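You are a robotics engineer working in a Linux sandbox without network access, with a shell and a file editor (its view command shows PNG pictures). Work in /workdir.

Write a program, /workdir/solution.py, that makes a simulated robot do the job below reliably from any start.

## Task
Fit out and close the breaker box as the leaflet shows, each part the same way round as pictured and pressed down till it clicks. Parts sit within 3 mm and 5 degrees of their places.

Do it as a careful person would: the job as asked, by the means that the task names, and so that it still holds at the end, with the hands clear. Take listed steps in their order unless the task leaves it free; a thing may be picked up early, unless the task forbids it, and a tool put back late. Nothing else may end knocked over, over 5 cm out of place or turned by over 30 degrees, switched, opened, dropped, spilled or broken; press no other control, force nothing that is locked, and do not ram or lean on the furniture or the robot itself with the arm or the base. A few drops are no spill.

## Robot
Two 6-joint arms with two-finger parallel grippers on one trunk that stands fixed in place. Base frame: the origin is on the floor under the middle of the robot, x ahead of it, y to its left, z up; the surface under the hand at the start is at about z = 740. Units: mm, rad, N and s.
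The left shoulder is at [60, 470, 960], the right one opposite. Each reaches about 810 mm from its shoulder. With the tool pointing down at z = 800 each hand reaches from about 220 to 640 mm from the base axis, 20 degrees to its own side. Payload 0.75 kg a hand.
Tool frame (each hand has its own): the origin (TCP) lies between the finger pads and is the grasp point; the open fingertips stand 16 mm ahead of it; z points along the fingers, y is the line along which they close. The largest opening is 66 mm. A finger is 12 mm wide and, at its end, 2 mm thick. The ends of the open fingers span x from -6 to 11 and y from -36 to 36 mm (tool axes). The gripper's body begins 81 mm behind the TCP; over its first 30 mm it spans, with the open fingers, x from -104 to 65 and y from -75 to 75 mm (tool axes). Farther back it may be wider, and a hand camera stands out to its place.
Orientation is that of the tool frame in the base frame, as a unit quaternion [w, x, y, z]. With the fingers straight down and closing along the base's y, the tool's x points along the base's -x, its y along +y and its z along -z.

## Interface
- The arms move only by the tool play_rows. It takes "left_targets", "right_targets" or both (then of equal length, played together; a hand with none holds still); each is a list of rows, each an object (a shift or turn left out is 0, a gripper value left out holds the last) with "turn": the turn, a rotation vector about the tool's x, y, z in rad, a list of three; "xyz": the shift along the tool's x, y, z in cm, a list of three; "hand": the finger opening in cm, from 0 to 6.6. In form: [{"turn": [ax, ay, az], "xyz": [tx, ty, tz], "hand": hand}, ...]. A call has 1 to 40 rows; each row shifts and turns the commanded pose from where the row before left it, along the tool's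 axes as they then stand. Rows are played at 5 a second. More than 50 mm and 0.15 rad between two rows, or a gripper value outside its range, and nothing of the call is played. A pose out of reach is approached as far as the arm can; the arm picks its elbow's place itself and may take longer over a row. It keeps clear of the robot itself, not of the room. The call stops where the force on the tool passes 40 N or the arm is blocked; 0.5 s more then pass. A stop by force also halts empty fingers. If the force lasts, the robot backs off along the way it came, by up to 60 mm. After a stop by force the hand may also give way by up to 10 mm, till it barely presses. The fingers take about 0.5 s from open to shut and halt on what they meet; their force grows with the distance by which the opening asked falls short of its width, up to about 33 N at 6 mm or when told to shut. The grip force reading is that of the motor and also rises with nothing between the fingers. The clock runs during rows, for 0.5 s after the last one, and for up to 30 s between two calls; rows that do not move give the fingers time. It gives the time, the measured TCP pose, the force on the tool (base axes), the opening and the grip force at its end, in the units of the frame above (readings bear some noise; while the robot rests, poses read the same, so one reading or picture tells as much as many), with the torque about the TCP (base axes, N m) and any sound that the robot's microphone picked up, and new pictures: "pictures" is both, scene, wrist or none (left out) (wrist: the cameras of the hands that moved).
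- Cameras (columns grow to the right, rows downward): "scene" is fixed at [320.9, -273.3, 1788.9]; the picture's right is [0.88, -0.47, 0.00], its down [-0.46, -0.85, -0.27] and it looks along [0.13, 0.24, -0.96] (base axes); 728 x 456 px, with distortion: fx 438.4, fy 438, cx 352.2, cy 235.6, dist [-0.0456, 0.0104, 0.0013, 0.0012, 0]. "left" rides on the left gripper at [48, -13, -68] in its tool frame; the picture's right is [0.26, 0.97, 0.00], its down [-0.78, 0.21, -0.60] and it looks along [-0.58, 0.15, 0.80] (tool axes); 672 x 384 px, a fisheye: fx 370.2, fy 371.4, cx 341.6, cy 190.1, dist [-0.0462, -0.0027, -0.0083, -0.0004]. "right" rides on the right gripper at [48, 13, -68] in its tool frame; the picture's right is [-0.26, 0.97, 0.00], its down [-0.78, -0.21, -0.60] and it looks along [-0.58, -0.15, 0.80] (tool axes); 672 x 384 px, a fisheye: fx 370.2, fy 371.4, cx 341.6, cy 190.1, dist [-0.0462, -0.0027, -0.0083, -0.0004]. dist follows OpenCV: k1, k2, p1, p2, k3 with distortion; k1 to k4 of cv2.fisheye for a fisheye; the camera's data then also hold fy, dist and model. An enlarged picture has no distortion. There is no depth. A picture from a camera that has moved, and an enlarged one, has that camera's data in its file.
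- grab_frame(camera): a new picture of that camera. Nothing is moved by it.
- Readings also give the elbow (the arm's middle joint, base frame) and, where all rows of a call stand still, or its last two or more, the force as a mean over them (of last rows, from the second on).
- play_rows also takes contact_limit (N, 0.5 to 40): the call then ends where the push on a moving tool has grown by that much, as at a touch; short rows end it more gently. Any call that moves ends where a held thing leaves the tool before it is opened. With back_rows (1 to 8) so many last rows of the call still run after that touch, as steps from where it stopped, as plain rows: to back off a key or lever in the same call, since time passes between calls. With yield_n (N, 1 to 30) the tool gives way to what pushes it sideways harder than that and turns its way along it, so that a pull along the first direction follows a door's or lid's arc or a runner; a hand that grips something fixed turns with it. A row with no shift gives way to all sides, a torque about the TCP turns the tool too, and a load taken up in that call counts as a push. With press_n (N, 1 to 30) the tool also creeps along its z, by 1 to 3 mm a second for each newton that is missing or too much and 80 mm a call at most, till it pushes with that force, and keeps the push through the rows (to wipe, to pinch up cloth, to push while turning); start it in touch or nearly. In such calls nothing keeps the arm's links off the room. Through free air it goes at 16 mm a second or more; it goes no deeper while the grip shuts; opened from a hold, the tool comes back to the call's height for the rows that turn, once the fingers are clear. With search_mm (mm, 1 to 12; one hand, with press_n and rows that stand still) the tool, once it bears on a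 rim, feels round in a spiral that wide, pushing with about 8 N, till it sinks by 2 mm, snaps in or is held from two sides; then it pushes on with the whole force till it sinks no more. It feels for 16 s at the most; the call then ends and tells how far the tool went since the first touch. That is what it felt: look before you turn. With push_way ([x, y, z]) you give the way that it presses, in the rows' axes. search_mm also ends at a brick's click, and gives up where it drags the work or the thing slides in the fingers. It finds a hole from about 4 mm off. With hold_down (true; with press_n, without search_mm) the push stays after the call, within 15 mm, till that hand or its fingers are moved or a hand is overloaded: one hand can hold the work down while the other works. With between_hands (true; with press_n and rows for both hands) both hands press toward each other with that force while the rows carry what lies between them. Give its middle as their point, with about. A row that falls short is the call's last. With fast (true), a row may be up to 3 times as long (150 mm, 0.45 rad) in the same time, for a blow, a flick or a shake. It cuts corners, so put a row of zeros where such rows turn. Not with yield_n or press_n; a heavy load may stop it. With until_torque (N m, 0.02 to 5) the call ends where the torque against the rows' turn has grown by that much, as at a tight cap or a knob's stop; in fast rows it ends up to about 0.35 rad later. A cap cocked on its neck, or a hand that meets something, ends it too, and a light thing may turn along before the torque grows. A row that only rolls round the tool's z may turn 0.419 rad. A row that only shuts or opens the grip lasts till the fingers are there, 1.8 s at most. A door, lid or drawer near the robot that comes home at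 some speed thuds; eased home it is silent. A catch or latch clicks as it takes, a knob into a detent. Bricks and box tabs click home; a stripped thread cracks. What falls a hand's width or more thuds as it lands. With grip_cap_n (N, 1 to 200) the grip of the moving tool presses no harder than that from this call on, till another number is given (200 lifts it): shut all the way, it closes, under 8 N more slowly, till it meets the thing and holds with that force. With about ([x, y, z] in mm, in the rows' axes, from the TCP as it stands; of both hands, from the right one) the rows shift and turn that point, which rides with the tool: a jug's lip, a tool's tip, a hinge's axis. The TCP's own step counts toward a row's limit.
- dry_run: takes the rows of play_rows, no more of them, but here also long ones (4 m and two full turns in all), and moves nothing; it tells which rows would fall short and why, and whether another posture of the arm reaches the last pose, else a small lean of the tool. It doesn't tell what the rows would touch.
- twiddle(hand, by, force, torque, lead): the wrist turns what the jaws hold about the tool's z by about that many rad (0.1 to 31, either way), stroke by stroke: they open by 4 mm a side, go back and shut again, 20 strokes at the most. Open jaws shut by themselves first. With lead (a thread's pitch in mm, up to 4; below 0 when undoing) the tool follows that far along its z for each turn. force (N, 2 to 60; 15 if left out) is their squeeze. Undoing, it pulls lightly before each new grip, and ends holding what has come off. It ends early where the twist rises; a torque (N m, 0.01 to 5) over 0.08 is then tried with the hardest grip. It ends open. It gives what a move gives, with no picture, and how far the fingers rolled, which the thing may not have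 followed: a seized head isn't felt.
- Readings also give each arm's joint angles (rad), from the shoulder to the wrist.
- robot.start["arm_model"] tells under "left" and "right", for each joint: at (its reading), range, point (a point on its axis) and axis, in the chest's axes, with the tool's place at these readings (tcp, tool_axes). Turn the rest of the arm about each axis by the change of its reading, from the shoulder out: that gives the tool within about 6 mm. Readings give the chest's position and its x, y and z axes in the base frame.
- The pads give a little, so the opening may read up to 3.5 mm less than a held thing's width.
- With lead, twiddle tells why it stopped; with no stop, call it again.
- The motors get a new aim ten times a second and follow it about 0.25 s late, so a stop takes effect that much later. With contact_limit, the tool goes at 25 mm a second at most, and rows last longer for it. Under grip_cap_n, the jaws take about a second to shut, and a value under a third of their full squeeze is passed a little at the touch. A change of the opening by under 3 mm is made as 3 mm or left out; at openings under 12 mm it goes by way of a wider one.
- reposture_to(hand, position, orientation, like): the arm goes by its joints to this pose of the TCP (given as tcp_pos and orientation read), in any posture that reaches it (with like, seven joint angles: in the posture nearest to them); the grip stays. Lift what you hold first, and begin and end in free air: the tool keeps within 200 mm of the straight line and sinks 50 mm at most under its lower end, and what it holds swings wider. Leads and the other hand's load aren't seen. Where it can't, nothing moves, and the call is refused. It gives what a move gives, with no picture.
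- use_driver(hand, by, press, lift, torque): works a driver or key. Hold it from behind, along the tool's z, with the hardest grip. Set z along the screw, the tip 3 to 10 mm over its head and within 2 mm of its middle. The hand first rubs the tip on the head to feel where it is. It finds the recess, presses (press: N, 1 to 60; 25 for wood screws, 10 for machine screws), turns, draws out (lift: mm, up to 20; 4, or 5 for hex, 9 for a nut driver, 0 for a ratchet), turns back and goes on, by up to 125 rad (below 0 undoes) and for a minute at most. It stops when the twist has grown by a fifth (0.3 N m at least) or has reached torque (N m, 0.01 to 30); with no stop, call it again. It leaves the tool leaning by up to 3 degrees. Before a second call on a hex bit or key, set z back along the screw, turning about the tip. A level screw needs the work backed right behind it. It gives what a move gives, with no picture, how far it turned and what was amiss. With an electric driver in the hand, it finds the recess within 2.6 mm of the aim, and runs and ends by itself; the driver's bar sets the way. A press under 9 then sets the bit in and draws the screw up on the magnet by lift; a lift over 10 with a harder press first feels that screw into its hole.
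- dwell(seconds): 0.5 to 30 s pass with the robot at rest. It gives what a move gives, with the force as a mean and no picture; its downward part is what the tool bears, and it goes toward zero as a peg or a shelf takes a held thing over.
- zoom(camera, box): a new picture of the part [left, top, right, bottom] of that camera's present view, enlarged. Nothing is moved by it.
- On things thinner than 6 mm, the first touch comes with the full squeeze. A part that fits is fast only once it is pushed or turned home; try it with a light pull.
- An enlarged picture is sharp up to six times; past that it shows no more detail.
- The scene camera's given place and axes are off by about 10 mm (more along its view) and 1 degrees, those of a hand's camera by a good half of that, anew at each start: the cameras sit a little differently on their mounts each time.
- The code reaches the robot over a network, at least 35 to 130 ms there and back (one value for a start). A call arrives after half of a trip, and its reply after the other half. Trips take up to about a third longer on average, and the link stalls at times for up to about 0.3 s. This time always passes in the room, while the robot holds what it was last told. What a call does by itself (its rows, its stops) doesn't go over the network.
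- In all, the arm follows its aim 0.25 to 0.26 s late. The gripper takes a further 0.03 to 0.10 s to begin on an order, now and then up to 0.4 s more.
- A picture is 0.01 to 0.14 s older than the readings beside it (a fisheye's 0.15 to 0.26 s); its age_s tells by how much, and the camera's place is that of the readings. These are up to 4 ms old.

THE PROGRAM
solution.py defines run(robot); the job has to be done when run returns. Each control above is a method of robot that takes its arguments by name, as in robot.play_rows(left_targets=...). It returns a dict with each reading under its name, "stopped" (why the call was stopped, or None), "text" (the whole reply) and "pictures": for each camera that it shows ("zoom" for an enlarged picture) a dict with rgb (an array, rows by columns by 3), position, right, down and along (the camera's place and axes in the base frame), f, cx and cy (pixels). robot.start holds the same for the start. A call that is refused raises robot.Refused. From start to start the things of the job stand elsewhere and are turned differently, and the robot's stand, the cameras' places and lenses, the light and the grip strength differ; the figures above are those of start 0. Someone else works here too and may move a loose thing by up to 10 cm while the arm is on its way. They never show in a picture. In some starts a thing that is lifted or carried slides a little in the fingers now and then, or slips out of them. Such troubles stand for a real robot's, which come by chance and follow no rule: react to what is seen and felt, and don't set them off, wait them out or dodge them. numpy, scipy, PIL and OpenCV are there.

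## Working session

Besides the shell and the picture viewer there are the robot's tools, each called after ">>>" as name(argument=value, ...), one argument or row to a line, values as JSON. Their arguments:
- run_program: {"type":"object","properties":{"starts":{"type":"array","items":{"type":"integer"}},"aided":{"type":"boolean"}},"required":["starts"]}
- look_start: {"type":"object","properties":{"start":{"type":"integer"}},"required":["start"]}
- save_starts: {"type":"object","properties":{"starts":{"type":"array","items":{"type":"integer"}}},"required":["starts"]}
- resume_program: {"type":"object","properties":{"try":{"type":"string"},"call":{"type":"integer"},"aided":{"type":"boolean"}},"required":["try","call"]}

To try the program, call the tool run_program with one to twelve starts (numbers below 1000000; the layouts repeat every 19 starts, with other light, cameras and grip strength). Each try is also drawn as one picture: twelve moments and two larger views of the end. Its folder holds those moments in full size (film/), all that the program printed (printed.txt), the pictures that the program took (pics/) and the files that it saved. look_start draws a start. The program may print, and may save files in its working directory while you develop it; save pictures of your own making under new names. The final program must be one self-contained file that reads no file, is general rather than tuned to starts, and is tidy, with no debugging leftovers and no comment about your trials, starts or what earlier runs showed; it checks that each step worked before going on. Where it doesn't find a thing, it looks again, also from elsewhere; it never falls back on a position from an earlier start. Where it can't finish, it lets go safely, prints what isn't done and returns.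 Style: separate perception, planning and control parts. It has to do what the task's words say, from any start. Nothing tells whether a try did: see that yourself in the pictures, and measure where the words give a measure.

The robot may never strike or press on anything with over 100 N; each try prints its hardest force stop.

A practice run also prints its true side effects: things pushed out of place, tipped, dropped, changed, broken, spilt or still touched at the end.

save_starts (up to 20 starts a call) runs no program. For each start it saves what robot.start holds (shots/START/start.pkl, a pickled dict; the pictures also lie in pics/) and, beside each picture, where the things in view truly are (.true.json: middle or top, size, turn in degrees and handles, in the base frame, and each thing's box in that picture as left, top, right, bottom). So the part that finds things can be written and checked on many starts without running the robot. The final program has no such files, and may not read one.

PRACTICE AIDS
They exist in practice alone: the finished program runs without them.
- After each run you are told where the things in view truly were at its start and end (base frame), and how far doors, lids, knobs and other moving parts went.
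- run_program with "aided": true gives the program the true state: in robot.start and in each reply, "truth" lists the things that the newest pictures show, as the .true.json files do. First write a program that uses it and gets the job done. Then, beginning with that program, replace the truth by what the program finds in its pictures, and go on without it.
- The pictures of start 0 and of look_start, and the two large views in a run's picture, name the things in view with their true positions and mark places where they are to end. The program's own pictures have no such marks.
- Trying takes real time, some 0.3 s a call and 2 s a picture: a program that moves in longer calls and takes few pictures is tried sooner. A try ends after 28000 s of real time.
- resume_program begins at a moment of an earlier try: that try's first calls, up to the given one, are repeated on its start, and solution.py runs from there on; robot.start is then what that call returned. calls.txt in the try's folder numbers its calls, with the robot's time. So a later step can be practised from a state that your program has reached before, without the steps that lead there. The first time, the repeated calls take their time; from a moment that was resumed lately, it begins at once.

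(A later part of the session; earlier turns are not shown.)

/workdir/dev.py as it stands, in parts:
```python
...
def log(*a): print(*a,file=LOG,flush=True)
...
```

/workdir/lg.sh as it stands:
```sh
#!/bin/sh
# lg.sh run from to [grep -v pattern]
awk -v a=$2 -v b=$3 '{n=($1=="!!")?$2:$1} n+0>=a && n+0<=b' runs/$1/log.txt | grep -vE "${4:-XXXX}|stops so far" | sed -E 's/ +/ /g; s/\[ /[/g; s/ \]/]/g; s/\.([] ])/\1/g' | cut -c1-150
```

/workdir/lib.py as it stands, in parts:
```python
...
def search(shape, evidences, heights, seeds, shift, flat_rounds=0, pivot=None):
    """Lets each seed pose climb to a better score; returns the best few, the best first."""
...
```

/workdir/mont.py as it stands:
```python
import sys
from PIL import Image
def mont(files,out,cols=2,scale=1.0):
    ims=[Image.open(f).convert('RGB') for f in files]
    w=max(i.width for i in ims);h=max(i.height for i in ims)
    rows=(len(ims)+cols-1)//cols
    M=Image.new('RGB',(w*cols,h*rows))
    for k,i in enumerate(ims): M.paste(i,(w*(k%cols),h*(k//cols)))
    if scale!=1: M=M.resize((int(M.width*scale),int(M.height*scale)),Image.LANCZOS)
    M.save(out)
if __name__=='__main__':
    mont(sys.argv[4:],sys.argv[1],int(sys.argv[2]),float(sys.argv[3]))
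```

```bash
cd /workdir && sed -n 95,296p src/b_models.py
```

```text
            + [box((0, 2), (y - 3, y + 3), (0, 8), ORANGE) for y in range(-45, 46, 18)])


def cover_solids():
    solids = frame_of(0, 0, (23, 99.1), (72, 114), (42, 45), WHITE)
    for s in (-1, 1):
        solids += [box((s * 72, s * 78), 115, (42, 45), WHITE), box(73, (s * 114, s * 120), (42, 45), WHITE),
                   box((s * 75, s * 78), 115, (0, 42), WHITE), box(73, (s * 117, s * 120), (0, 42), WHITE),
                   box((s * 59.7, s * 67.3), 34.7, (45, 60), WHITE)]
        solids += [box((t * 68, t * 78), (s * 110, s * 120), (0, 45), WHITE, corner=4.9) for t in (-1, 1)]
    return solids + [box((-39.5, -26.5), 99.6, (45, 45.1), YELLOW)]


def plate_solids():
    return [box(24.8, 8.8, (3, 11.8), WHITE), box(22.4, 8.4, (0, 3), WHITE)]


def finger_solids(side):
    """A finger, lofted through sections (z, x from and to, y from and to); it shuts at y = 0."""
    sections = ((16.5, -2.3, 7.7, 0.3, 2), (-15, -13.4, 13.9, 3.3, 16.3),
                (-48, -25, 21, 6.5, 31), (-81, -25, 21, 6.5, 31))
    rings = [[(x, side * y, s[0]) for x in s[1:3] for y in s[3:]] for s in sections]
    return [Solid(np.vstack(rings[:2]), DARK), Solid(np.vstack(rings[1:]), DARK, traced=False)]


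def prism(outline, y, material=OTHER):
    """An outline in x and z, drawn out between two values of y."""
    return Solid([(x, end, z) for x, z in outline for end in y], material, traced=False)


def gripper_solids():
    """Rail, the two cameras, housing and wrist."""
    return [box(22, 75, (-104, -77), OTHER, traced=False),
            prism([(-100, -98), (-111, -120), (-70, -139), (-20, -133), (-20, -112), (-63, -114)], (-22, 22)),
            prism([(20, -84), (54, -67), (65, -80), (52, -93), (20, -93)], (-25, 25)),
            box((-39, 22), 25, (-133, -88), OTHER, traced=False), box(36, 36, (-235, -133), OTHER, traced=False)]


def scatter_points(solid, density):
    """Points spread evenly over a solid, their normals, and the area that each stands for."""
    hull = ConvexHull(solid.vertices)
    a, b, c = solid.vertices[hull.simplices].transpose(1, 0, 2)
    areas = np.linalg.norm(np.cross(b - a, c - a), axis=1) / 2
    count = int(areas.sum() * density) + 1
    at = (np.arange(count) + 0.5) * areas.sum() / count
    face = np.searchsorted(np.cumsum(areas), at)
    u = np.sqrt((np.cumsum(areas)[face] - at) / areas[face])[:, None]
    v = (np.arange(count) * 0.618034 + 0.5)[:, None] % 1
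    return (a[face] + u * ((1 - v) * (b - a)[face] + v * (c - a)[face]), hull.equations[face, :3],
            np.full(count, areas.sum() / count))


def pierced(solid, origins, directions):
    """For each origin and direction: whether that ray meets the solid."""
    slope = directions @ solid.planes[:, :3].T + 1e-9
    t = -(origins @ solid.planes[:, :3].T + solid.planes[:, 3])[:, None] / slope
    return np.where(slope < 0, t, 0).max(-1) < np.where(slope < 0, 1e9, t).min(-1)


def sphere(count):
    z, angle = np.linspace(-1, 1, 2 * count + 1)[1::2], np.arange(count) * 2.399963
    return np.c_[np.sqrt(1 - z * z) * np.cos(angle), np.sqrt(1 - z * z) * np.sin(angle), z]


SIGHT_LINES = sphere(150)
RESTS = np.array([rot(v * 90 * DEG) for v in (0 * X, X, -X, Y, -Y, 2 * X)]).round()
UPRIGHT, ON_SIDE, ON_FACE, UPSIDE_DOWN = [0], [1, 2], [3, 4], [5]
YAWS = np.array([rot(Z * a * DEG) for a in range(0, 360, 30)])


def distinct_turns(rests, twins):
    kept = []
    for turn in (YAWS @ RESTS[list(rests), None]).reshape(-1, 3, 3):
        if not any(abs(k @ twins[:, :3, :3] - turn).max((1, 2)).min() < 0.01 for k in kept):
            kept.append(turn)
    return np.array(kept)


class Shape:
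    """A kind of part.

    mark is the material by which it is told.  A grip is the axis along which the fingers shut and
    the block that they pinch.  parks are the rests in which it may be put down, twins the half
    turns that leave its look as it is, and swaps those of them in which it also fits.
    """

    def __init__(self, name, solids, mark, grips, parks, twins=(), rests=range(6)):
        self.name, self.solids, self.grips = name, solids, grips
        self.material, self.mark = solids[0].material, mark
        vertices = np.vstack([s.vertices for s in solids])
        self.corners = vertices[ConvexHull(vertices).vertices]
        self.low, self.high = vertices.min(0), vertices.max(0)
        self.middle, self.radius = (self.low + self.high) / 2, np.linalg.norm(self.high - self.low) / 2
        self.twins = np.array([pose(self.middle, rot(axis * np.pi)) @ pose(-self.middle) for axis in (0 * Z, *twins)])
        self.swaps = self.twins[self.twins[:, 2, 2] > 0]
        self.turns, self.parks = distinct_turns(rests, self.twins), distinct_turns(parks, self.swaps)
        self.ups = RESTS[UPRIGHT + parks, 2] @ self.twins[:, :3, :3]
        self.sample_faces()
        self.sample_edges()
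        self.skin = np.vstack([self.corners, self.edge_points])

    def oddness(self, poses):
        """How far each pose is from the rests in which such a part mostly lies."""
        overturned = -(poses[:, 2, :3] @ self.twins[:, :3, 2].T).max(1)
        return 1 - (poses[:, 2, :3] @ self.ups.reshape(-1, 3).T).max(1).clip(0, 1) + 0.5 * overturned.clip(0, 1)

    def upright(self, placed):
        """The pose with its z turned up, and its middle and the bearing of its x left as they are."""
        return pose(apply(placed, self.middle), rot(Z * np.arctan2(placed[1, 0], placed[0, 0]))) @ pose(-self.middle)

    def hidden(self, points, directions):
        return np.any([pierced(s, points, directions) for s in self.solids], axis=0).T

    def sample_faces(self):
        """Points on the surface, and for each line of sight the share that each has in what shows."""
        areas = np.array([ConvexHull(s.vertices).area for s in self.solids])
        materials = np.array([s.material for s in self.solids])
        self.areas = np.bincount(materials, areas)
        stress = np.where(materials == self.material, 1, max(1, 0.16 * areas.sum() / self.areas[self.mark]))
        density = (200 + 4 * self.radius) / (areas @ stress)
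        patches = [scatter_points(s, k * density) for s, k in zip(self.solids, stress)]
        source = np.repeat(np.arange(len(areas)), [len(p[0]) for p in patches])
        points, normals, weights = map(np.concatenate, zip(*patches))
        seen = ~self.hidden(points + 0.05 * normals, SIGHT_LINES) | (abs(SIGHT_LINES @ normals.T) < 0.05)
        outside = seen.mean(0) > 0.1
        self.points, self.normals, self.materials = points[outside], normals[outside], materials[source[outside]]
        self.exposure = np.float32(seen * weights * stress[source])[:, outside]
        self.exposure /= (self.exposure * np.maximum(SIGHT_LINES @ self.normals.T, 0)).sum(1).mean()

    def sample_edges(self):
        """Points on the edges, and for each line of sight the share that each has in the outline."""
        rows, spacing = [], 2 + self.radius / 8
        for solid in (s for s in self.solids if s.material != GREY):
            low, high = solid.vertices.min(0), solid.vertices.max(0)
            for axis, a, b in itertools.product(range(3), (-1, 1), (-1, 1)):
                out, along, count = np.roll([0, a, b], axis), np.eye(3)[axis], round((high - low)[axis] / spacing)
                rows += [((low + high + (out + t * along) * (high - low)) / 2, along, out)
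                         for t in np.linspace(-1, 1, 2 * count + 1)[1::2]]
        points, along, out = np.array(rows).transpose(1, 0, 2)
        front, back = (~self.hidden(points + 0.05 * out, way * SIGHT_LINES) for way in (1, -1))
        sharp = (front & back).mean(0) > 0.08
        self.edge_points, self.edge_axes = points[sharp], along[sharp].argmax(1)
        self.edge_exposure = np.float32(front * (0.3 + 0.7 * back))[:, sharp]
        self.edge_exposure /= self.edge_exposure.sum(1, keepdims=True)

    def nearest(self, placed, like):
        """Of the poses in which the part looks as placed, the one most like the given."""
        return min(placed @ self.twins, key=lambda p: apart(p, like)[1])


def grip(axis, x, y, z):
    return axis, extents(x, y, z)


def module(name, width, colour):
    w = width / 2 - 0.1
    grips = [grip(axis, 22.5, w, (38, 64)) for axis in (0, 1)] + [grip(1, 30, w, (6, 38))]
    return Shape(name, module_solids(width, colour), colour,
                 grips + [grip(2, x, w, (0, 38)) for x in ((-41, -25), (25, 41))], UPRIGHT + ON_SIDE)


def bar(name, colour):
    grips = [grip(0, 6, 14, (4, 22)), grip(0, 6, 14, (12, 22)), grip(1, 6, 26, (4, 22)), grip(2, 4, 14, (0, 30))]
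    return Shape(name, bar_solids(colour), colour, grips, UPRIGHT + ON_FACE, [Z])


BASE = Shape('base', base_solids(), YELLOW, [grip(0, (-78, -75), 40, (8, 24))], UPRIGHT, rests=UPRIGHT)
COVER = Shape('cover', cover_solids(), YELLOW,
              [grip(0, x, 20, (45, 60)) for x in ((-67.5, -59.5), (59.5, 67.5))], UPRIGHT, rests=UPRIGHT)
MAIN_SWITCH, SAFETY_SWITCH = module('main switch', 36, RED), module('safety switch', 36, BLUE)
ORANGE_BREAKER, GREEN_BREAKER, BLACK_BREAKER = (
    module(name + ' breaker', 18, colour) for name, colour in (('orange', AMBER), ('green', GREEN), ('black', DARK)))
NEUTRAL_BAR, EARTH_BAR = bar('neutral bar', BLUE), bar('earth bar', GREEN)
BUSBAR = Shape('busbar', busbar_solids(), ORANGE,
               [grip(axis, (-6.5, 2.5), 9, (15, 29)) for axis in (0, 1)] + [grip(0, (-4.5, 6.5), 14, (8, 15))], ON_FACE)
PLATE = Shape('blanking plate', plate_solids(), WHITE,
              [grip(0, 25, 8.8, (4, 12)), grip(1, 14, 8.8, (4, 12)), grip(2, 14, 8, (0, 12))],
              UPRIGHT + ON_SIDE + UPSIDE_DOWN, [Z])
ENTRY = Shape('cable entry', entry_solids(), DARK,
              [grip(0, 7, 10, (0, 18)), grip(1, 7, 17, (0, 18)), grip(2, 7, 10, (0, 18))], UPRIGHT + ON_FACE + UPSIDE_DOWN, [X, Y, Z])

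# The leaflet: each part, in the order of fitting, with its place in the base.
LEAFLET = ([(ENTRY, (-76.5, y, 6)) for y in (60, -60)]
           + [(NEUTRAL_BAR, (58, 48, 3)), (EARTH_BAR, (58, -48, 3)), (MAIN_SWITCH, (0, 81, 5)), (SAFETY_SWITCH, (0, 45, 5))]
           + [(shape, (0, 18 - 18 * i, 5))
              for i, shape in enumerate([ORANGE_BREAKER] + 2 * [BLACK_BREAKER] + 2 * [GREEN_BREAKER])]
           + [(BUSBAR, (-35, -9, 35)), (COVER, (0, 0, 24)), (PLATE, (0, -72, 66)), (PLATE, (0, -90, 66))])
LARGEST_FIRST = [BASE, COVER, MAIN_SWITCH, SAFETY_SWITCH, ORANGE_BREAKER, GREEN_BREAKER, BLACK_BREAKER,
                 BUSBAR, NEUTRAL_BAR, EARTH_BAR, ENTRY, PLATE]
NEST = pose([55, 0, 0])

# Where a part is lined up before it enters its seat, and where a fingertip may press on it.
LEAD_INS = {ENTRY: (0, 0, 22), NEUTRAL_BAR: (0, 0, 12), EARTH_BAR: (0, 0, 12), BUSBAR: (0, 0, 12),
            COVER: (0, 0, 15), PLATE: (0, -4, 6)}
PRESS_SPOTS = {ENTRY: [(0, 0, 18)], NEUTRAL_BAR: [(0, 0, 30)], EARTH_BAR: [(0, 0, 30)], BUSBAR: [(-2, 0, 29)],
               COVER: [(-36, 0, 45), (36, 0, 45), (-36, 70, 45), (-36, -70, 45)], PLATE: [(0, 0, 12), (8, 0, 12)]}
MODULE_LEAD_IN, MODULE_SPOTS = (0, -5, 10), [(10, 0, 64)]
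FIRST_PUSHES = {COVER: 10, PLATE: 22}

# Where a part is aimed, try by try.  One in the row clicks only right against its neighbour.
BIASES = np.array([(0, 0, 0), (-0.5, 0, 0), (0.5, 0, 0), (-1, 0, 0)])
ROW_BIASES = np.array([(0, 0.5, 0), (0, 2, 0), (-0.5, 0, 0), (0.5, 3.5, 0)])
```

```bash
cd /workdir && sed -n 40,94p src/b_models.py | grep -n -A8 -E "BUSBAR_RAILS|def entry_solids|def base_solids" | cut -c1-170 | head -50; cp solution.py tmp/solution_dev.py; cat > solution.py <<'E'
def run(robot):
    r=robot.grab_frame(camera='scene')
    for t in r['truth']:
        if any(k in t['name'] for k in ('entry','base','busbar')): print({k:v for k,v in t.items() if k not in('box','size')})
E
grep -h "lifted 30" runs/025*/log.txt | sed -E 's/.*\[ *//; s/\]//' | awk '{print $3}' | sort -n | awk '{a[NR]=$1} END{for(i=1;i<=25;i++)printf "%s ",a[i]; print "...",a[int(NR/2)],a[NR],NR}'
```

```text
7:BUSBAR_RAILS = np.array([-111, 0, 0])
8-
9-
10-def board_solids():
11-    solids = [box(159, 409, (-1, 0), MAT, corner=6), box(160, 410, (-8, -1), PINE, corner=6),
12-              box((-198, 195), (-560, 440), (-30, -8), WOOD, traced=False)]
13-    solids += frame_of(55, 0, (79, 121), (91, 133), (0, 4), PINE)
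14-    for s in (-1, 1):
15-        solids += [box((x - 30, x + 30), (y + s * gap, y + s * (gap + 4)), (0, 8), PINE)
--
17:        solids.append(box(BUSBAR_RAILS[0] + s * np.array([1.5, 5.5]), 50, (0, 8), PINE))
18-    return solids
19-
20-
21:def base_solids():
22-    solids = [box(78, 120, (0, 3), WHITE, corner=5), box((75, 78), 116, (3, 24), WHITE),
23-              box((-78, -75), 116, (3, 6), WHITE), box((-78, -75), 46.5, (6, 24), WHITE),
24-              box(20.8, (99.5, 107.1), (3, 37.8), YELLOW),
25-              box(13.5, (-108, 99.3), (3, 4), WHITE)]
26-    for s in (-1, 1):
27-        solids += [box(74, (s * 117, s * 120), (3, 24), WHITE),
28-                   box((-78, -75), (s * 73.5, s * 116), (6, 24), WHITE),
29-                   box((s * 12.5, s * 17.5), (-108, 99.3), (10, 11), WHITE),
--
48:def entry_solids():
49-    boss = [(x, 6.6 * np.cos(a), 9 + 6.6 * np.sin(a)) for x in (-6.9, 6.9) for a in np.arange(12) * 30 * DEG]
50-    return ([box((s * 2.2, s * 6.8), 16.8, (0.2, 17.8), DARK) for s in (-1, 1)]
51-            + [box(2.2, 13, (0.2, 17.8), DARK), Solid(boss, GREY)])
52-
53-
54-def busbar_solids():
55-    return ([box((-3.9, 6.4), 52.9, (8, 14.9), ORANGE), box((-6.35, 2.35), 8.85, (14.9, 28.8), ORANGE)]
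18.1 20.4 22.6 23.1 23.2 23.4 23.9 24.4 24.4 24.5 24.6 24.7 24.8 24.9 25. 25. 25.1 25.2 25.2 25.2 25.3 25.4 25.5 25.6 25.6 ... 29.3 32.8 288
```

>>> resume_program(
  try="025_start73",
  call=323,
  aided=true,
)

```text
start 73: the program ran to its end; ended at 438 s after 1 calls; force stops 0; side effects: none; picture: runs/026_start73/film.png
truly, at the start (base frame, mm): neutral bar middle [530.0, -135.0, 763.0], turned -90.0 degrees; earth bar middle [530.0, -230.0, 763.0], turned -90.0 degrees; cable entry middle [438.0, -98.0, 755.0], turned -36.0 degrees; cable entry middle [468.0, -180.0, 757.0], turned -90.0 degrees; red-lever main switch middle [738.0, 381.0, 766.0], turned -4.0 degrees; blue-lever safety switch middle [738.0, 293.0, 766.0], turned 12.0 degrees; orange-lever breaker middle [525.0, 350.0, 783.0], turned -90.0 degrees; black-lever breaker middle [525.0, 450.0, 783.0], turned -90.0 degrees; black-lever breaker middle [525.0, 300.0, 783.0], turned -90.0 degrees; green-lever breaker middle [525.0, 400.0, 783.0], turned -90.0 degrees; green-lever breaker middle [525.0, 250.0, 783.0], turned -90.0 degrees; comb busbar middle [478.0, 70.0, 763.0], turned -90.0 degrees; front cover middle [660.0, -210.0, 778.0], turned -90.0 degrees; blanking plate middle [468.0, -255.0, 754.0], turned -90.0 degrees; blanking plate middle [488.0, -343.0, 753.0], turned -65.0 degrees; breaker box board middle [590.0, 70.0, 748.0], turned -90.0 degrees
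truly, at the end (base frame, mm): neutral bar middle [530.0, -135.0, 763.0], turned -90.0 degrees; earth bar middle [530.0, -230.0, 763.0], turned -90.0 degrees; cable entry middle [495.0, 9.0, 770.0], turned 90.0 degrees; cable entry middle [494.0, 129.0, 772.0], turned -90.0 degrees; red-lever main switch middle [738.0, 381.0, 766.0], turned -4.0 degrees; blue-lever safety switch middle [738.0, 293.0, 766.0], turned 15.0 degrees; orange-lever breaker middle [525.0, 350.0, 783.0], turned -90.0 degrees; black-lever breaker middle [525.0, 450.0, 783.0], turned -90.0 degrees; black-lever breaker middle [525.0, 300.0, 783.0], turned -90.0 degrees; green-lever breaker middle [525.0, 400.0, 783.0], turned -90.0 degrees; green-lever breaker middle [525.0, 250.0, 783.0], turned -90.0 degrees; comb busbar middle [478.0, 70.0, 763.0], turned -90.0 degrees; front cover middle [660.0, -210.0, 778.0], turned -90.0 degrees; blanking plate middle [468.0, -255.0, 754.0], turned -90.0 degrees; blanking plate middle [488.0, -344.0, 752.0], turned -67.0 degrees; brown carton left bottom flap middle [483.0, -825.0, 748.0], turned to 0.0 degrees (shut 90.0, open 0.0)
truly, parts that move: brown carton left bottom flap turns from 90 (shut) to 0 (open) degrees: 0 at the start, 0 to 0 on the way, 0 at the end
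{'name': 'cable entry', 'centre': [495.0, 9.0, 770.0], 'yaw': 90.0, 'tilt': 3, 'foot_top_z': [761.0, 780.0]}
{'name': 'cable entry', 'centre': [494.0, 129.0, 772.0], 'yaw': -90.0, 'tilt': 3, 'foot_top_z': [762.0, 781.0]}
{'name': 'comb busbar', 'centre': [478.0, 70.0, 763.0], 'yaw': -90.0, 'tilt': 0, 'foot_top_z': [748.0, 777.0]}
```

```bash
cd /workdir && cp tmp/solution_dev.py solution.py && python3 - <<'E'
import re,glob,numpy as np
for f in sorted(glob.glob('runs/02[345]*/log.txt')):
    xs=[];out=[]
    for l in open(f):
        m=re.search(r'glance.*base \[ *(\S+) +(\S+) ',l)
        if 'dragged' in l:
            if xs: out.append(xs)
            xs=[]
        if m: xs.append((float(m[1]),float(m[2])))
    out.append(xs)
    print(f[5:16],' | '.join(f"{x[0][0]:.0f}: {min(a for a,b in x[:-1]):.0f}..{max(a for a,b in x[:-1]):.0f} y{min(b for a,b in x[:-1]):.0f}..{max(b for a,b in x[:-1]):.0f}" for x in out[1:] if len(x)>2))
E
grep -h "lifted 30" -B3 runs/025*/log.txt | grep -E "gripped|lifted 30" | paste - - | sed -E 's/[][]/ /g' | awk '$3=="14.00"||$3=="34.00"{print $NF}' | sort -n | head -12 | tr '\n' ' '
```

```text
023_start49 -18: -18..-1 y-1..1
023_start51 -19: -19..-17 y-1..1
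023_start52 
023_start53 16: 14..16 y0..2
023_start55 
023_start56 
023_start58 -18: -20..-18 y-1..1
023_start63 
023_start64 
023_start66 -18: -21..-17 y-1..1
024_start50 
024_start54 -19: -19..-18 y-1..0
024_start68 -18: -22..-18 y-0..2
024_start69 -54: -56..-54 y1..2 | -17: -18..-12 y-0..2
024_start73 -18: -18..-17 y-0..1
024_start74 -18: -19..-14 y-2..2
024_start82 
024_start85 -18: -22..-16 y-1..2 | 56: 56..58 y0..1
025_start37 17: 12..18 y-1..2
025_start50 -54: -55..-54 y-1..-0 | -18: -20..-15 y-0..2
025_start54 -18: -19..-17 y0..1 | -89: -89..-89 y1..1 | -53: -53..-50 y-1..1 | -87: -92..-84 y0..8 | -52: -52..-50 y-0..2
025_start57 -18: -18..-16 y0..1 | 56: 55..56 y0..1
025_start62 -19: -21..-18 y0..2
025_start65 -18: -22..-18 y-0..10 | -18: -19..-16 y1..6
025_start69 -53: -53..-52 y1..1 | -19: -19..-15 y-1..2
025_start73 -19: -84..-19 y-19..1 | -19: -49..-11 y-50..-4
025_start77 -18: -22..-18 y-1..2
025_start85 -18: -21..-18 y0..9 | -18: -18..-16 y-1..0
18.1 20.4 28. 28.5 28.7 28.8 28.8 28.9 29. 29. 29. 29.1 
```

```bash
cd /workdir && ./lg.sh 025_start62 541 1700 "glance|held|  fit|lower|travel|stray|search v[0-9]+$|base\?" | cut -c1-150 | head -70; grep -E "^(6[0-9][0-9]) survey" runs/025_start62/log.txt | cut -c1-700
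```

```text
541 ===== t=768 real=777 cpu=54 mem=256 black breaker
548 lying <black b [-65 380 35] t1/0 err [0.1 -0 0.4] dy0> v548 left 17.80 9.34
555 at grasp [0.6 0.2 0.3] [-2 1 3.5]
556 gripped 17.80 17.20 [0.2 0.2 -0.6]
557 lifted 30 [0.2 1.6 30.2]
559 carrying <black b [-67 381 37] t2/1 err [-0.2 0.2 -1.2] dy0> v559
559 shift in hand [4.1 0 -27.2 -1.9 -0.9 0.5]
559 put False [6 223.5 0] [0 0 1]
564 carrying <black b [6 223 46] t0/1 err [0.6 -0 -0.8] dy-0> v564
564 lined up [-0.7 -0.4 -1]
578 lying <black b [6 223 35] t0/0 err [0.3 -0.6 0.2] dy-0> v578 left 45.00 6.07
580 at grasp [-1.1 0.2 -0.2] [-6.5 6.4 4.7]
581 gripped 45.00 44.20 [0.3 -0.4 0.9]
582 lifted 30 [-0.7 -0.2 28.7]
584 carrying <black b [6 223 65] t1/1 err [-0.1 0.1 -0.3] dy-0> v584
584 shift in hand [1.2 0.2 -0 -0.1 0.3 0.3]
584 put True [-18.4 -16.4 9.1] [-0.1 0 1]
620 survey v620 <cover [70 -280 30] t0/0 err [0.1 0.2 0] dy0> <green b [-65 180 35] t1/0 err [0.2 -0.3 0.2] dy0> <green b [-65 330 35] t1/0 err [0.1 -
650 survey v650 <cover [70 -280 30] t0/0 err [0.1 0.2 0] dy0> <green b [-65 180 35] t1/0 err [0.2 -0.3 0.2] dy0> <green b [-65 330 35] t1/0 err [0.1 -
784 SETBACK no black breaker is to be seen
819 survey v819 <cover [70 -280 30] t0/0 err [0.1 0.2 0] dy0> <green b [-65 180 35] t1/0 err [0.2 -0.3 0.2] dy0> <green b [-65 330 35] t1/0 err [0.1 -
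849 survey v849 <cover [70 -280 30] t0/0 err [0.1 0.2 0] dy0> <green b [-65 180 35] t1/0 err [0.2 -0.3 0.2] dy0> <green b [-65 330 35] t1/0 err [0.1 -
981 SETBACK no black breaker is to be seen
1016 survey v1016 <cover [70 -280 30] t0/0 err [0.1 0.2 0] dy0> <green b [-65 180 35] t1/0 err [0.2 -0.3 0.2] dy0> <green b [-65 330 35] t1/0 err [0.1
1046 survey v1046 <cover [70 -280 30] t0/0 err [0.1 0.2 0] dy0> <green b [-65 180 35] t1/0 err [0.2 -0.3 0.2] dy0> <green b [-65 330 35] t1/0 err [0.1
1184 SETBACK no black breaker is to be seen
1219 survey v1219 <cover [70 -280 30] t0/0 err [0.1 0.2 0] dy0> <green b [-65 180 35] t1/0 err [0.2 -0.3 0.2] dy0> <green b [-65 330 35] t1/0 err [0.1
1249 survey v1249 <cover [70 -280 30] t0/0 err [0.1 0.2 0] dy0> <green b [-65 180 35] t1/0 err [0.2 -0.3 0.2] dy0> <green b [-65 330 35] t1/0 err [0.1
1387 SETBACK no black breaker is to be seen
1422 survey v1422 <cover [70 -280 30] t0/0 err [0.1 0.2 0] dy0> <green b [-65 180 35] t1/0 err [0.2 -0.3 0.2] dy0> <green b [-65 330 35] t1/0 err [0.1
1452 survey v1452 <cover [70 -280 30] t0/0 err [0.1 0.2 0] dy0> <green b [-65 180 35] t1/0 err [0.2 -0.3 0.2] dy0> <green b [-65 330 35] t1/0 err [0.1
1594 SETBACK no black breaker is to be seen
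1629 survey v1629 <cover [70 -280 30] t0/0 err [0.1 0.2 0] dy0> <green b [-65 180 35] t1/0 err [0.2 -0.3 0.2] dy0> <green b [-65 330 35] t1/0 err [0.1
1659 survey v1659 <cover [70 -280 30] t0/0 err [0.1 0.2 0] dy0> <green b [-65 180 35] t1/0 err [0.2 -0.3 0.2] dy0> <green b [-65 330 35] t1/0 err [0.1
1666 search v1666 <black b [-19 208 30] t46/39 err [-0.8 -1 -1.8]>
1671 lying <black b [-18 209 32] t38/39 err [0.4 -0.2 0.4]> v1671 left 45.00 8.58
1676 at grasp [0.4 0.1 0.1] [-0.6 0.2 3.1]
1677 gripped 45.00 44.20 [0.3 0.4 0.2]
1678 lifted 30 [-0.7 -0.3 28.5]
1680 carrying <black b [-19 209 61] t38/38 err [0.4 0.2 -0.1]> v1680
1680 shift in hand [0.4 0.1 -0.3 0.3 -0.1 -0.1]
1680 put False [6 223.5 0] [0 0 1]
1684 carrying <black b [7 225 46] t0/1 err [-0.5 -0.3 0.1] dy0> v1684
1684 lined up [0.5 1.3 -1.1]
1696 lying <black b [9 223 35] t0/0 err [0.6 0.4 0.2] dy0> v1696 left 45.00 4.77
1700 at grasp [-0.2 0.3 0.2] [-3.8 3 3.2]
620 survey v620 <cover [  70. -280.   30.] t0/0 err [0.1 0.2 0. ] dy0> <green b [-65. 180.  35.] t1/0 err [ 0.2 -0.3  0.2] dy0> <green b [-65. 330.  35.] t1/0 err [ 0.1 -0.2  0.3] dy0> <busbar [-110.   -1.   18.] t5/0 err [ 0.6 -0.6  2.7] dy1> <blankin [-122. -325.    6.] t1/0 err [ 0.1 -0.2 -0.1] dy-0> <blankin [-171. -394.    4.] t8/14 err [1.1 0.3 1.3] dy-2>
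650 survey v650 <cover [  70. -280.   30.] t0/0 err [0.1 0.2 0. ] dy0> <green b [-65. 180.  35.] t1/0 err [ 0.2 -0.3  0.2] dy0> <green b [-65. 330.  35.] t1/0 err [ 0.1 -0.2  0.3] dy0> <busbar [-110.   -1.   18.] t5/0 err [ 0.6 -0.6  2.7] dy1> <blankin [-122. -325.    6.] t1/0 err [ 0.1 -0.2 -0.1] dy-0> <blankin [-171. -394.    4.] t8/14 err [1.1 0.3 1.3] dy-2>
```

```bash
cd /workdir && grep -h "lifted 30" -B3 runs/025*/log.txt | grep -E "gripped|lifted 30" | paste - - | sed -E 's/[][]/ /g' | awk '{if(!($3 in m)||$NF<m[$3])m[$3]=$NF; n[$3]++} END{for(k in m)print k,m[k],n[k]}' | sort -n | tr '\n' ';'; cat tmp/views.py; python3 mont.py tmp/m.png 2 0.75 runs/025_start62/v0620.jpg runs/025_start62/v1666.jpg; cat src/e_search.py
```

```text
8.00 24.4 9;12.00 28.4 9;14.00 18.1 32;17.80 26.8 34;18.00 28.5 15;30.00 29.3 2;34.00 28. 42;35.80 25.7 11;38.00 23.4 11;45.00 22.6 81;50.00 29.1 18;52.00 27.1 24;from lib import *
import pickle,json,glob,os,re
from PIL import Image
np.set_printoptions(precision=2,suppress=True,linewidth=170)
def pics(run):
    calls=[i+1 for i,l in enumerate(open(f'runs/{run}/calls.txt')) if 'zoom' in l]
    fs=sorted(glob.glob(f'runs/{run}/pics/*_zoom.png'),key=lambda f:int(os.path.basename(f).split('_')[0]))
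    return dict(zip(calls,fs))
def picture(f):
    j=json.load(open(f[:-3]+'json')); j['rgb']=np.array(Image.open(f).convert('RGB')); return j
SH={s.name:s for s in LARGEST_FIRST}
def restore(run,n,P=None):
    d=pickle.load(open(f'runs/{run}/s{n:04d}.pkl','rb')); P=P or pics(run)
    cam=Camera(d['cam']); cam.tint=d['tint']; v=View(picture(P[n]),cam)
    parts=[Part(SH[a],b) for a,b,c in d['parts']]
    bodies=[Frame(pose(),None,board_solids())]+parts+[Frame(t@pose(Y*s*o/2),None,finger_solids(s)) for t,o,_ in d['arms'] for s in(-1,1)]
    return v,bodies,parts,d
import lib,sys,time
class U(pickle.Unpickler):
    def find_class(s,m,n):
        if n=='Spy': return type('Spy',(),{})
        if n=='shape_named': return SH.get
        if m.startswith('<') or m in('solution','__main__'): return getattr(lib,n)
        return super().find_class(m,n)
def job(run,n): return U(open(f'runs/{run}/job{n}.pkl','rb')).load()


# ======================================================================================
# Perception: finding parts
# ======================================================================================

class Relief:
    """The height of everything on the table, cell by cell."""

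    CELL, LOW, SIZE = 1.5, np.array([-420, -660]), (560, 880)

    def __init__(self, bodies, heights=None):
        self.heights = np.full(self.SIZE, -8, np.float32) if heights is None else heights.copy()
        for body in bodies:
            placed = body.world
            for solid in body.solids:
                self.add(solid, placed)

    def add(self, solid, placed):
        cells = (apply(placed, solid.vertices)[:, :2] - self.LOW) / self.CELL
        (i, j), (k, m) = np.clip(np.ceil([cells.min(0), cells.max(0)]), 0, self.SIZE).astype(int)
        normals = solid.planes[:, :3] @ placed[:3, :3].T
        x, y = self.LOW[0] + self.CELL * np.arange(i, k)[:, None], self.LOW[1] + self.CELL * np.arange(j, m)
        top, bottom = 1e4, -1e4
        for (a, b, c), d in zip(normals, solid.planes[:, 3] - normals @ placed[:3, 3]):
            z = -(a * x + b * y + d) / (c + 1e-9)
            top, bottom = (np.minimum(top, z), bottom) if c > -1e-9 else (top, np.maximum(bottom, z))
        np.maximum(self.heights[i:k, j:m], np.where(top >= bottom, top, -8), out=self.heights[i:k, j:m])

    @classmethod
    def cells(cls, x, y):
        i, j = (np.clip((v - np.float32(cls.LOW[n])) / cls.CELL + 0.5, 0, cls.SIZE[n] - 1).astype(np.int32)
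                for n, v in enumerate((x, y)))
        return i * cls.SIZE[1] + j

    @classmethod
    def places(cls):
        return cls.LOW + cls.CELL * np.indices(cls.SIZE, np.float32).transpose(1, 2, 0)

    def widened(self, by):
        return cv2.dilate(self.heights, disc(by / self.CELL))

    def without_ridges(self):
        return cv2.morphologyEx(self.heights, cv2.MORPH_OPEN, disc(2))


def disc(radius):
    offsets = np.arange(-int(radius), int(radius) + 1)
    return np.uint8(np.hypot(offsets[:, None], offsets) <= radius + 0.3)


def near_board(points):
    """A weight that is 1 on the board and fades beside it."""
    return 1 / (1 + ((np.maximum(abs(points[..., :2]) - (190, 440), 0) / 70) ** 2).sum(-1))


class Evidence:
    """What a view shows that the known bodies do not account for."""

    def __init__(self, view, bodies, step=3):
        self.view, self.step, self.grid = view, step, view.grid(step)
        placed = view.placed(bodies)
        hit, depth, facing = view.cast(placed, self.grid.reshape(-1, 2))
        self.depth = np.float32(depth.reshape(self.grid.shape[:2]))
        self.materials = np.array([p[1].material for p in placed] + [WOOD])[hit].reshape(self.depth.shape)
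        self.owners = np.array([p[0] for p in placed] + [-1])[hit].reshape(self.depth.shape)
        upright = (facing @ view.camera.world[2, :3] < 0.5).reshape(self.depth.shape) & (self.materials != WOOD)
        self.explained = np.maximum.reduce([self.materials == OTHER, view.likeness(self.materials, self.grid),
                                            upright * view.likeness(SHADE, self.grid)])
        self.maps = {}

    def gain(self, material, blur):
        """For each cell, the worth of covering it with a lit face and with one that may be in shade."""
        if (material, blur) not in self.maps:
            lit = self.view.likeness(material, self.grid) * (1 - 0.5 * self.explained) - 0.15 - 0.35 * self.explained
            shaded = np.maximum(lit, 0.8 * self.view.likeness(SHADE, self.grid) - 0.6)
            self.maps[material, blur] = [cv2.GaussianBlur(g, (0, 0), blur).ravel() for g in (lit, shaded)]
        return self.maps[material, blur]

    def edges(self, blur):
        """For each of eight directions: how near each cell is to an edge that runs that way."""
        if blur not in self.maps:
            gu, gv = self.view.gradient
            uu, uv, vv = (cv2.blur(cv2.transform(p, np.ones((1, 3))), (self.step | 1,) * 2)[::self.step, ::self.step]
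                          [:self.depth.shape[0], :self.depth.shape[1]] for p in (gu * gu, gu * gv, gv * gv))
            layers = []
            for angle in np.arange(8) * np.float32(np.pi / 8):
                across = np.float32(np.sin(angle) ** 2 * uu - np.sin(2 * angle) * uv + np.cos(angle) ** 2 * vv)
                contrast = np.sqrt(np.maximum(6 * across - 5 * (uu + vv), 0))
                layers.append(cv2.GaussianBlur(cv2.dilate(contrast / (contrast + 0.1), disc(blur)), (0, 0), blur))
            self.maps[blur] = np.reshape(layers, (8, -1))
        return self.maps[blur]

    def cells(self, in_camera, points):
        """For each pose and point: its cell in the grid, whether it shows there, and its ray."""
        x, y, z = apply_all(in_camera, points)
        x, y, (rows, columns) = x / np.maximum(z, 1), y / np.maximum(z, 1), self.depth.shape
        u, v = (np.float32(self.view.f / self.step) * c + np.float32(middle / self.step + 0.5)
                for c, middle in zip((x, y), self.view.centre))
        inside = (u >= 0) & (u < columns) & (v >= 0) & (v < rows)
        cells = (v.astype(np.int32) * columns + u.astype(np.int32)) * inside
        return cells, inside & (z < self.depth.ravel()[cells] + 6), x, y

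    def viewpoints(self, shape, poses):
        in_camera = inv(self.view.camera.world) @ poses
        eye = -np.einsum('nji,nj->ni', in_camera[:, :3, :3], in_camera[:, :3, 3]) - shape.middle
        return np.float32(in_camera), eye, (eye @ SIGHT_LINES.T).argmax(1)

    def exposed(self, shape, poses):
        """For each pose and each point of the shape's faces: its cell, and how much of it shows."""
        in_camera, eye, line = self.viewpoints(shape, poses)
        cells, shows, _, _ = self.cells(in_camera, shape.points)
        planes = np.c_[shape.normals, ((shape.middle - shape.points) * shape.normals).sum(1)]
        facing = np.float32(np.c_[eye, np.ones(len(eye))] / np.linalg.norm(eye, axis=1)[:, None]) @ np.float32(planes.T)
        return cells, shape.exposure[line] * np.maximum(facing, 0) * shows

    def colour_score(self, shape, poses, blur=0.6):
        """How much more of the picture is accounted for if the shape lies in each of the poses."""
        cells, weight = self.exposed(shape, poses)
        materials, layer = np.unique(shape.materials, return_inverse=True)
        gains = np.concatenate([self.gain(m, blur) for m in materials])
        layer = 2 * layer + (poses[:, 2, :3] @ shape.normals.T < 0.5)
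        return (weight * gains[layer, cells]).sum(1) / (0.5 + 0.5 * weight.sum(1))

    def edge_score(self, shape, poses, blur):
        in_camera, _, line = self.viewpoints(shape, poses)
        cells, shows, x, y = self.cells(in_camera, shape.edge_points)
        dx, dy, dz = in_camera[:, :3, shape.edge_axes].transpose(1, 0, 2)
        direction = (np.arctan2(dy - y * dz, dx - x * dz) * (8 / np.pi) + 16.5).astype(np.int32) & 7
        return (shape.edge_exposure[line] * np.where(shows, self.edges(blur)[direction, cells], 0.15)).sum(1)

    def score(self, shape, poses, blur=0.6):
        return self.colour_score(shape, poses, blur) + self.edge_score(shape, poses, blur)

    def support(self, part):
        """The share of the part that shows, and how well its mark, its body and all round it fit in colour."""
        placed, shape = self.view.placed([part]), part.shape
        hit, depth, facing = self.view.cast(placed, self.grid.reshape(-1, 2))
        shows = (hit >= 0) & (depth < self.depth.ravel() + 6)
        if not shows.any():
            return 0, 0, 0, 0
        materials, pixels = np.array([p[1].material for p in placed])[hit[shows]], self.grid.reshape(-1, 2)[shows]
        weight = np.where(facing[shows] @ self.view.camera.world[2, :3] < 0.5, 0.3, 1)
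        like = self.view.likeness(materials, pixels)
        groups = [weight * (materials == m) for m in (shape.mark, shape.material)]
        inner, outer = (cv2.dilate(np.uint8(hit >= 0).reshape(self.depth.shape), disc(r)) for r in (3, 6))
        outline = cv2.convexHull(np.float32(self.view.project(apply(part.world, shape.corners))))
        return (min(shows.sum() * self.step ** 2 / cv2.contourArea(outline), 1),
                *[(w @ like + 0.2) / (w.sum() + 0.6) for w in groups],
                (self.explained * (outer - inner)).sum() / ((outer - inner).sum() + 1))

    def leads(self, shape, material, count):
        """Pixels at which one material of the shape may be, the likeliest first."""
        fresh = 1 - cv2.dilate(self.explained, disc(0.8))
        per_mm = self.view.f / self.step / np.percentile(self.depth, 25)

        def share(of, size):
            return cv2.GaussianBlur(fresh * self.view.likeness(of, self.grid), (0, 0), size * per_mm)

        size = np.sqrt(shape.areas[material] / 4)
        response = share(material, size / 5) - 0.8 * share(material, min(size, 50))
        response *= np.minimum(1, 8 * share(shape.material, shape.radius / 2))
        response *= near_board(self.view.on_plane(self.grid, 20))
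        peaks = response >= cv2.dilate(response, disc(np.clip(size / 2, 12, 25) * per_mm))
        peaks &= response > max(0.015, 0.15 * response.max())
        return self.grid[peaks][np.argsort(-response[peaks])[:count]]


def lay_down(shape, poses, heights):
    """The poses lowered onto the relief, and how far (rad) the part could still tip from each."""
    x, y, z = apply_all(poses, shape.skin)
    air = z - heights.ravel()[Relief.cells(x, y)]
    drop = air.min(1, keepdims=True)
    air, x, y = air - drop + 0.3, x - x.mean(1, keepdims=True), y - y.mean(1, keepdims=True)
    hinges = np.float32(unit(poses[:, :2, :3].transpose(2, 0, 1) + 1e-6)).transpose(0, 2, 1)[..., None]
    slopes = [(c * y - s * x) / air for c, s in (*hinges, (0, 1), (1, 0))]
    prop = np.min([np.minimum(s.max(1), -s.min(1)) for s in slopes], axis=0)
    return shifted(poses, -drop * Z), np.arctan2(1, np.maximum(prop, 1))


def search(shape, evidences, heights, seeds, shift, flat_rounds=0, pivot=None):
    """Lets each seed pose climb to a better score; returns the best few, the best first."""
    rng, pivot = np.random.default_rng(0), shape.middle if pivot is None else pivot
    for stage in range(flat_rounds + 6):
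        brood, shrink = np.clip(800 // len(seeds), 8, 60), 0.72 ** stage
        poses = np.repeat(seeds, brood, 0)
        steps = rng.normal(size=(len(poses), 6)) * [shift, shift, 0, 7 * DEG, 7 * DEG, 12 * DEG] * shrink
        steps[::1 if stage < flat_rounds else 2, 3:5] = steps[::brood] = 0
        poses = pose(poses[:, :3] @ np.r_[pivot, 1] + steps[:, :3],
                     Rotation.from_rotvec(steps[:, 3:]).as_matrix() @ poses[:, :3, :3]) @ pose(-pivot)
        poses, tipping = lay_down(shape, poses, heights)
        scores = np.mean([e.score(shape, poses, 1.5 if stage < 3 else 0.6) for e in evidences], 0)
        scores -= 0.4 * tipping + 0.4 * shape.oddness(poses)
        best = scores.reshape(-1, brood).argmax(1) + brood * np.arange(len(seeds))
        seeds = poses[best[np.argsort(-scores[best])[:max(len(seeds) * 3 // 5, 10)]]]
    return seeds


def guess_poses(shape, material, evidence, heights, pixel):
    """The best score for the shape with that material near a pixel, and the poses that come near it."""
    points, level = shape.points[shape.materials == material], 20
    centre = points.mean(0)
    for _ in range(3):
        seeds = pose(evidence.view.on_plane(pixel, level), shape.turns) @ pose(-centre)
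        level = lay_down(shape, seeds, heights)[0][:, 2:3] @ np.r_[centre, 1]
    seeds = search(shape, [evidence], heights, seeds, 2 + points.std(0).max() / 3, 2, centre)
    return evidence.score(shape, seeds[:1])[0], seeds


def guess_stands(shape, evidence):
    """Scores and poses for the shape standing between each pair of the board's rails that fits it."""
    pairs = [pose([x, y, 0], YAWS[::6]) for x, y, gap in STANDS if shape.material == WHITE and 0 < gap - shape.high[1] < 1.2]
    return [(evidence.score(shape, pair).max(), pair) for pair in pairs]


def unlike_poses(shape, poses, count):
    kept = []
    for candidate in poses:
        gaps = [apart(k, shape.nearest(candidate, k)) for k in kept]
        if all(shift > 2 or turn > 6 * DEG for shift, turn in gaps):
            kept.append(candidate)
    return kept[:count]


class Part(Frame):
    def __init__(self, shape, placed):
        super().__init__(placed, None, shape.solids)
        self.shape, self.close_up = shape, None
        self.gripped = None   # its pose in the hand when it was taken
        self.missed = []      # grasps that have failed
        self.refusals = 0     # how often it has gone into its seat without a click
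        self.fast = False     # whether it has withstood a pull

    @property
    def middle(self):
        return apply(self.world, self.shape.middle)

    def leeway(self, shift, turn):
        """Covariance of the part's pose from deviations about its middle, along the board's axes."""
        carry = adjoint(inv(self.world) @ pose(self.middle))
        return carry @ spread(shift, turn) @ carry.T


def locate(part, views, others, heights, seeds):
    """Fits a lying part to the views, starting from the seed poses.

    Returns how well it fits, and how well its mark does.
    """
    shape, results = part.shape, []
    evidences = [Evidence(view, others) for view in views]
    if shape.radius < 40:
        rolls = [rot(a * DEG * np.eye(3)[np.argmax(shape.high - shape.low)]) for a in range(30, 360, 30)]
        seeds = np.concatenate([seeds[:5], seeds[0] @ pose(shape.middle, rolls) @ pose(-shape.middle)])
    starts = unlike_poses(shape, search(shape, evidences, heights, seeds, 3.5), 6 if shape.radius < 40 else 3)
    for start in starts + [lay_down(shape, shape.upright(starts[0])[None], heights)[0][0]] * (shape is PLATE):
        part.local = start
        refine(views, others + [part], [part], {part: (start, part.leeway((2, 2, 0.6), (3, 3, 5)))}, spacing=4)
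        edges = agreement(views, others + [part], [part], 4)[0]
        gain = np.mean([e.colour_score(shape, part.local[None])[0] for e in evidences])
        odd = 1.2 * lay_down(shape, start[None], heights)[1] + 0.5 * shape.oddness(part.local[None])
        trace('lead   cand', part.local[2, :3], gain, edges, odd)
        results.append((gain + 3 * edges - odd[0], edges, part.local))
    _, edges, part.local = max(results, key=lambda r: r[0])
    shown, mark, body, surround = np.array([e.support(part) for e in evidences]).T
    trace('  fit', shown, mark, body, surround, edges)
    if shown.max() < 0.15:
        return 0, 0
    return edges * np.sqrt(body[shown >= 0.15].min()) * (0.2 + 0.8 * surround.max()), mark.max()
```

View /workdir/tmp/m.png

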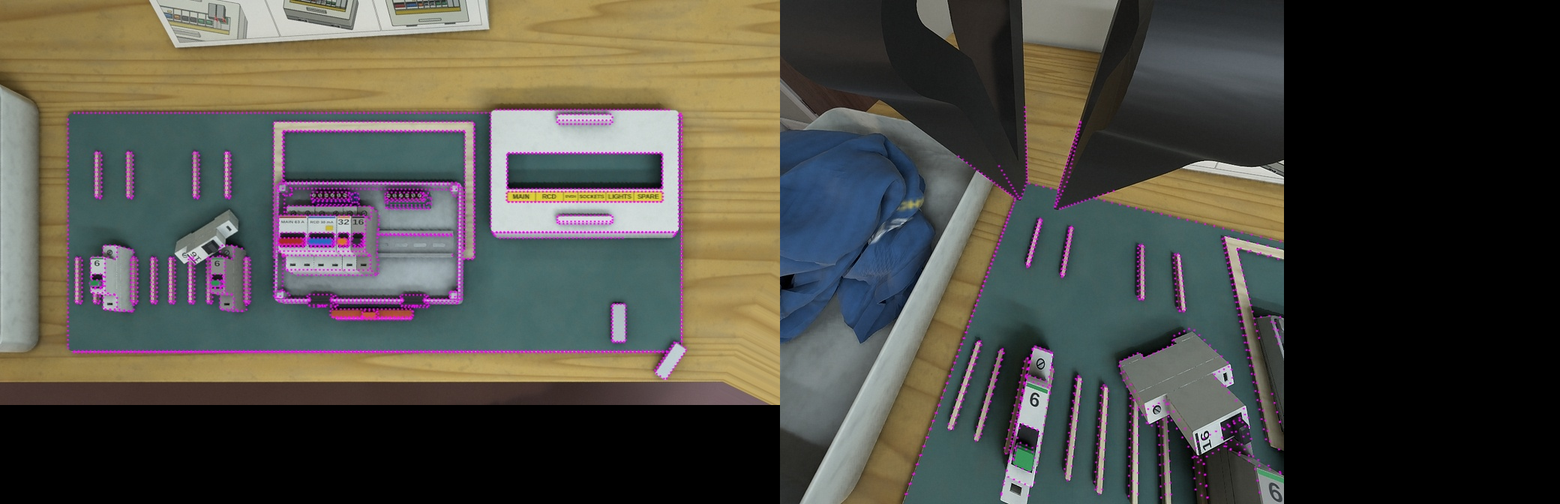

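```bash
cd /workdir && grep -E "^(58[5-9]|59[0-9]|6[0-9][0-9]|7[0-8][0-9]) +(search|fit|base)" runs/025_start62/log.txt | cut -c1-100 | head -30; sed -n 596,620p runs/025_start62/calls.txt | cut -c1-110; cat fake.py | head -40
```

```text
592   base? 0.46 0.43 [-0.2 -0.3  0. ] <base [-18.   1.  23.] t3> v592
601   fit [0.9] [1.] [1.] [0.] 0.10
602   fit [0.9] [0.9] [1.] [0.2] 0.04
603   fit [0.9] [0.1] [0.9] [0.] 0.26
604   fit [0.8] [0.3] [0.7] [0.9] 0.09
605   fit [0.9] [0.] [0.2] [1.] 0.05
606   fit [0.9] [1.] [0.9] [0.] 0.16
607   fit [0.9] [0.6] [1.] [0.2] 0.09
608   fit [0.9] [0.] [0.9] [0.8] 0.20
609   fit [0.9] [0.3] [0.9] [0.1] 0.16
610   fit [0.9] [0.1] [0.2] [1.] 0.09
611   fit [0.9] [1.] [1.] [0.] 0.10
612   fit [0.9] [0.9] [1.] [0.2] 0.05
613   fit [0.9] [0.1] [0.9] [0.] 0.26
614   fit [0.7] [0.3] [0.7] [0.9] 0.09
615   fit [0.9] [0.1] [0.2] [1.] 0.05
616   fit [0.9] [1.] [0.9] [0.] 0.15
617   fit [0.9] [0.6] [1.] [0.2] 0.08
618   fit [0.9] [0.] [0.9] [0.8] 0.19
619   fit [0.9] [0.3] [0.9] [0.1] 0.16
620   fit [0.9] [0.] [0.2] [1.] 0.06
622   base? 0.46 0.44 [-0.2 -0.3  0. ] <base [-18.   1.  23.] t3> v622
631   fit [0.9] [0.9] [1.] [0.1] 0.06
632   fit [0.9] [1.] [0.9] [0.] 0.12
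633   fit [0.9] [0.1] [0.9] [0.] 0.12
634   fit [0.8] [0.5] [0.7] [0.9] 0.08
635   fit [0.9] [0.1] [0.2] [1.] 0.09
636   fit [0.9] [0.1] [0.9] [0.3] 0.17
637   fit [0.9] [0.6] [1.] [0.2] 0.06
638   fit [0.9] [0.] [0.9] [0.8] 0.20
596 852.0 s zoom
597 852.1 s zoom
598 852.2 s zoom
599 852.3 s zoom
600 852.4 s zoom
601 853.1 s zoom
602 853.4 s zoom
603 853.6 s zoom
604 853.9 s zoom
605 854.2 s zoom
606 854.9 s zoom
607 855.1 s zoom
608 855.4 s zoom
609 855.6 s zoom
610 855.9 s zoom
611 856.6 s zoom
612 856.8 s zoom
613 857.1 s zoom
614 857.4 s zoom
615 857.7 s zoom
616 858.5 s zoom
617 858.7 s zoom
618 859.0 s zoom
619 859.3 s zoom
620 859.6 s zoom
# offline robot that serves zooms from saved tiles
from lib import *
from util import *
class Fake:
    def __init__(s,run):
        S=load(f'runs/{run}/survey.pkl'); s.S=S; s.n=0; s.b=board_of(int(run.split('start')[1])); s.truth=S[0]['truth']
        s.start=dict(S[0].get('start',{})); s.start['pictures']=dict(s.start.get('pictures',{}),scene=S[0])
        s.tiles=sorted([t for t in S[1:] if t['label'] not in('left','right')],key=lambda t:t['f'])
    def zoom(s,camera,box):
        s.n+=1; g=s.S[0]; K=np.array([[g['f'],0,g['cx']],[0,g['fy'],g['cy']],[0,0,1]]); D=np.array(g['dist']); C=camera_pose(g)
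        l,t,r,b=box; p=cv2.undistortPoints(np.array([[(l+r)/2,(t+b)/2],[l,t],[r,t],[l,b],[r,b]],float)[:,None],K,D)[:,0]; p=np.c_[p,np.ones(5)]
        R=np.eye(3); q=abs(p-p[0]).max(0); f=min(364/q[0],226/q[1]); cx,cy=363.5-f*p[0,0],226-f*p[0,1]
        U,V=np.meshgrid(np.arange(728.),np.arange(453.)); rays=np.stack([(U-cx)/f,(V-cy)/f,U*0+1],-1)@R.T
        px=cv2.projectPoints(rays[::8,::8].reshape(-1,3),0*X,0*X,K,D)[0].reshape(57,91,2); px=cv2.remap(px.astype(np.float32),np.float32(U/8),np.float32(V/8),1,borderMode=cv2.BORDER_REPLICATE)
        im=cv2.remap(g['rgb'],px,None,1); W=rays@C[:3,:3].T
        for t in s.tiles:
            c=W[::16,::16]@camera_pose(t)[:3,:3]
            if not((abs(c[...,0]/c[...,2]*t['f']+t['cx']-364)<420)&(abs(c[...,1]/c[...,2]*t['f']+t['cy']-226)<280)).any(): continue
            c=W@camera_pose(t)[:3,:3]; u=np.float32(t['f']*c[...,0]/c[...,2]+t['cx']); v=np.float32(t['f']*c[...,1]/c[...,2]+t['cy']); ok=(u>0)&(v>0)&(u<727)&(v<452)
            src=t['rgb'] if t['f']<1.3*f else cv2.GaussianBlur(t['rgb'],(0,0),0.45*t['f']/f); im[ok]=cv2.remap(src,u,v,1)[ok]
        A=C[:3,:3]@R
        return {'pictures':{'zoom':dict(rgb=im,f=f,cx=cx,cy=cy,position=g['position'],right=A[:,0],down=A[:,1],along=A[:,2])}}
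```

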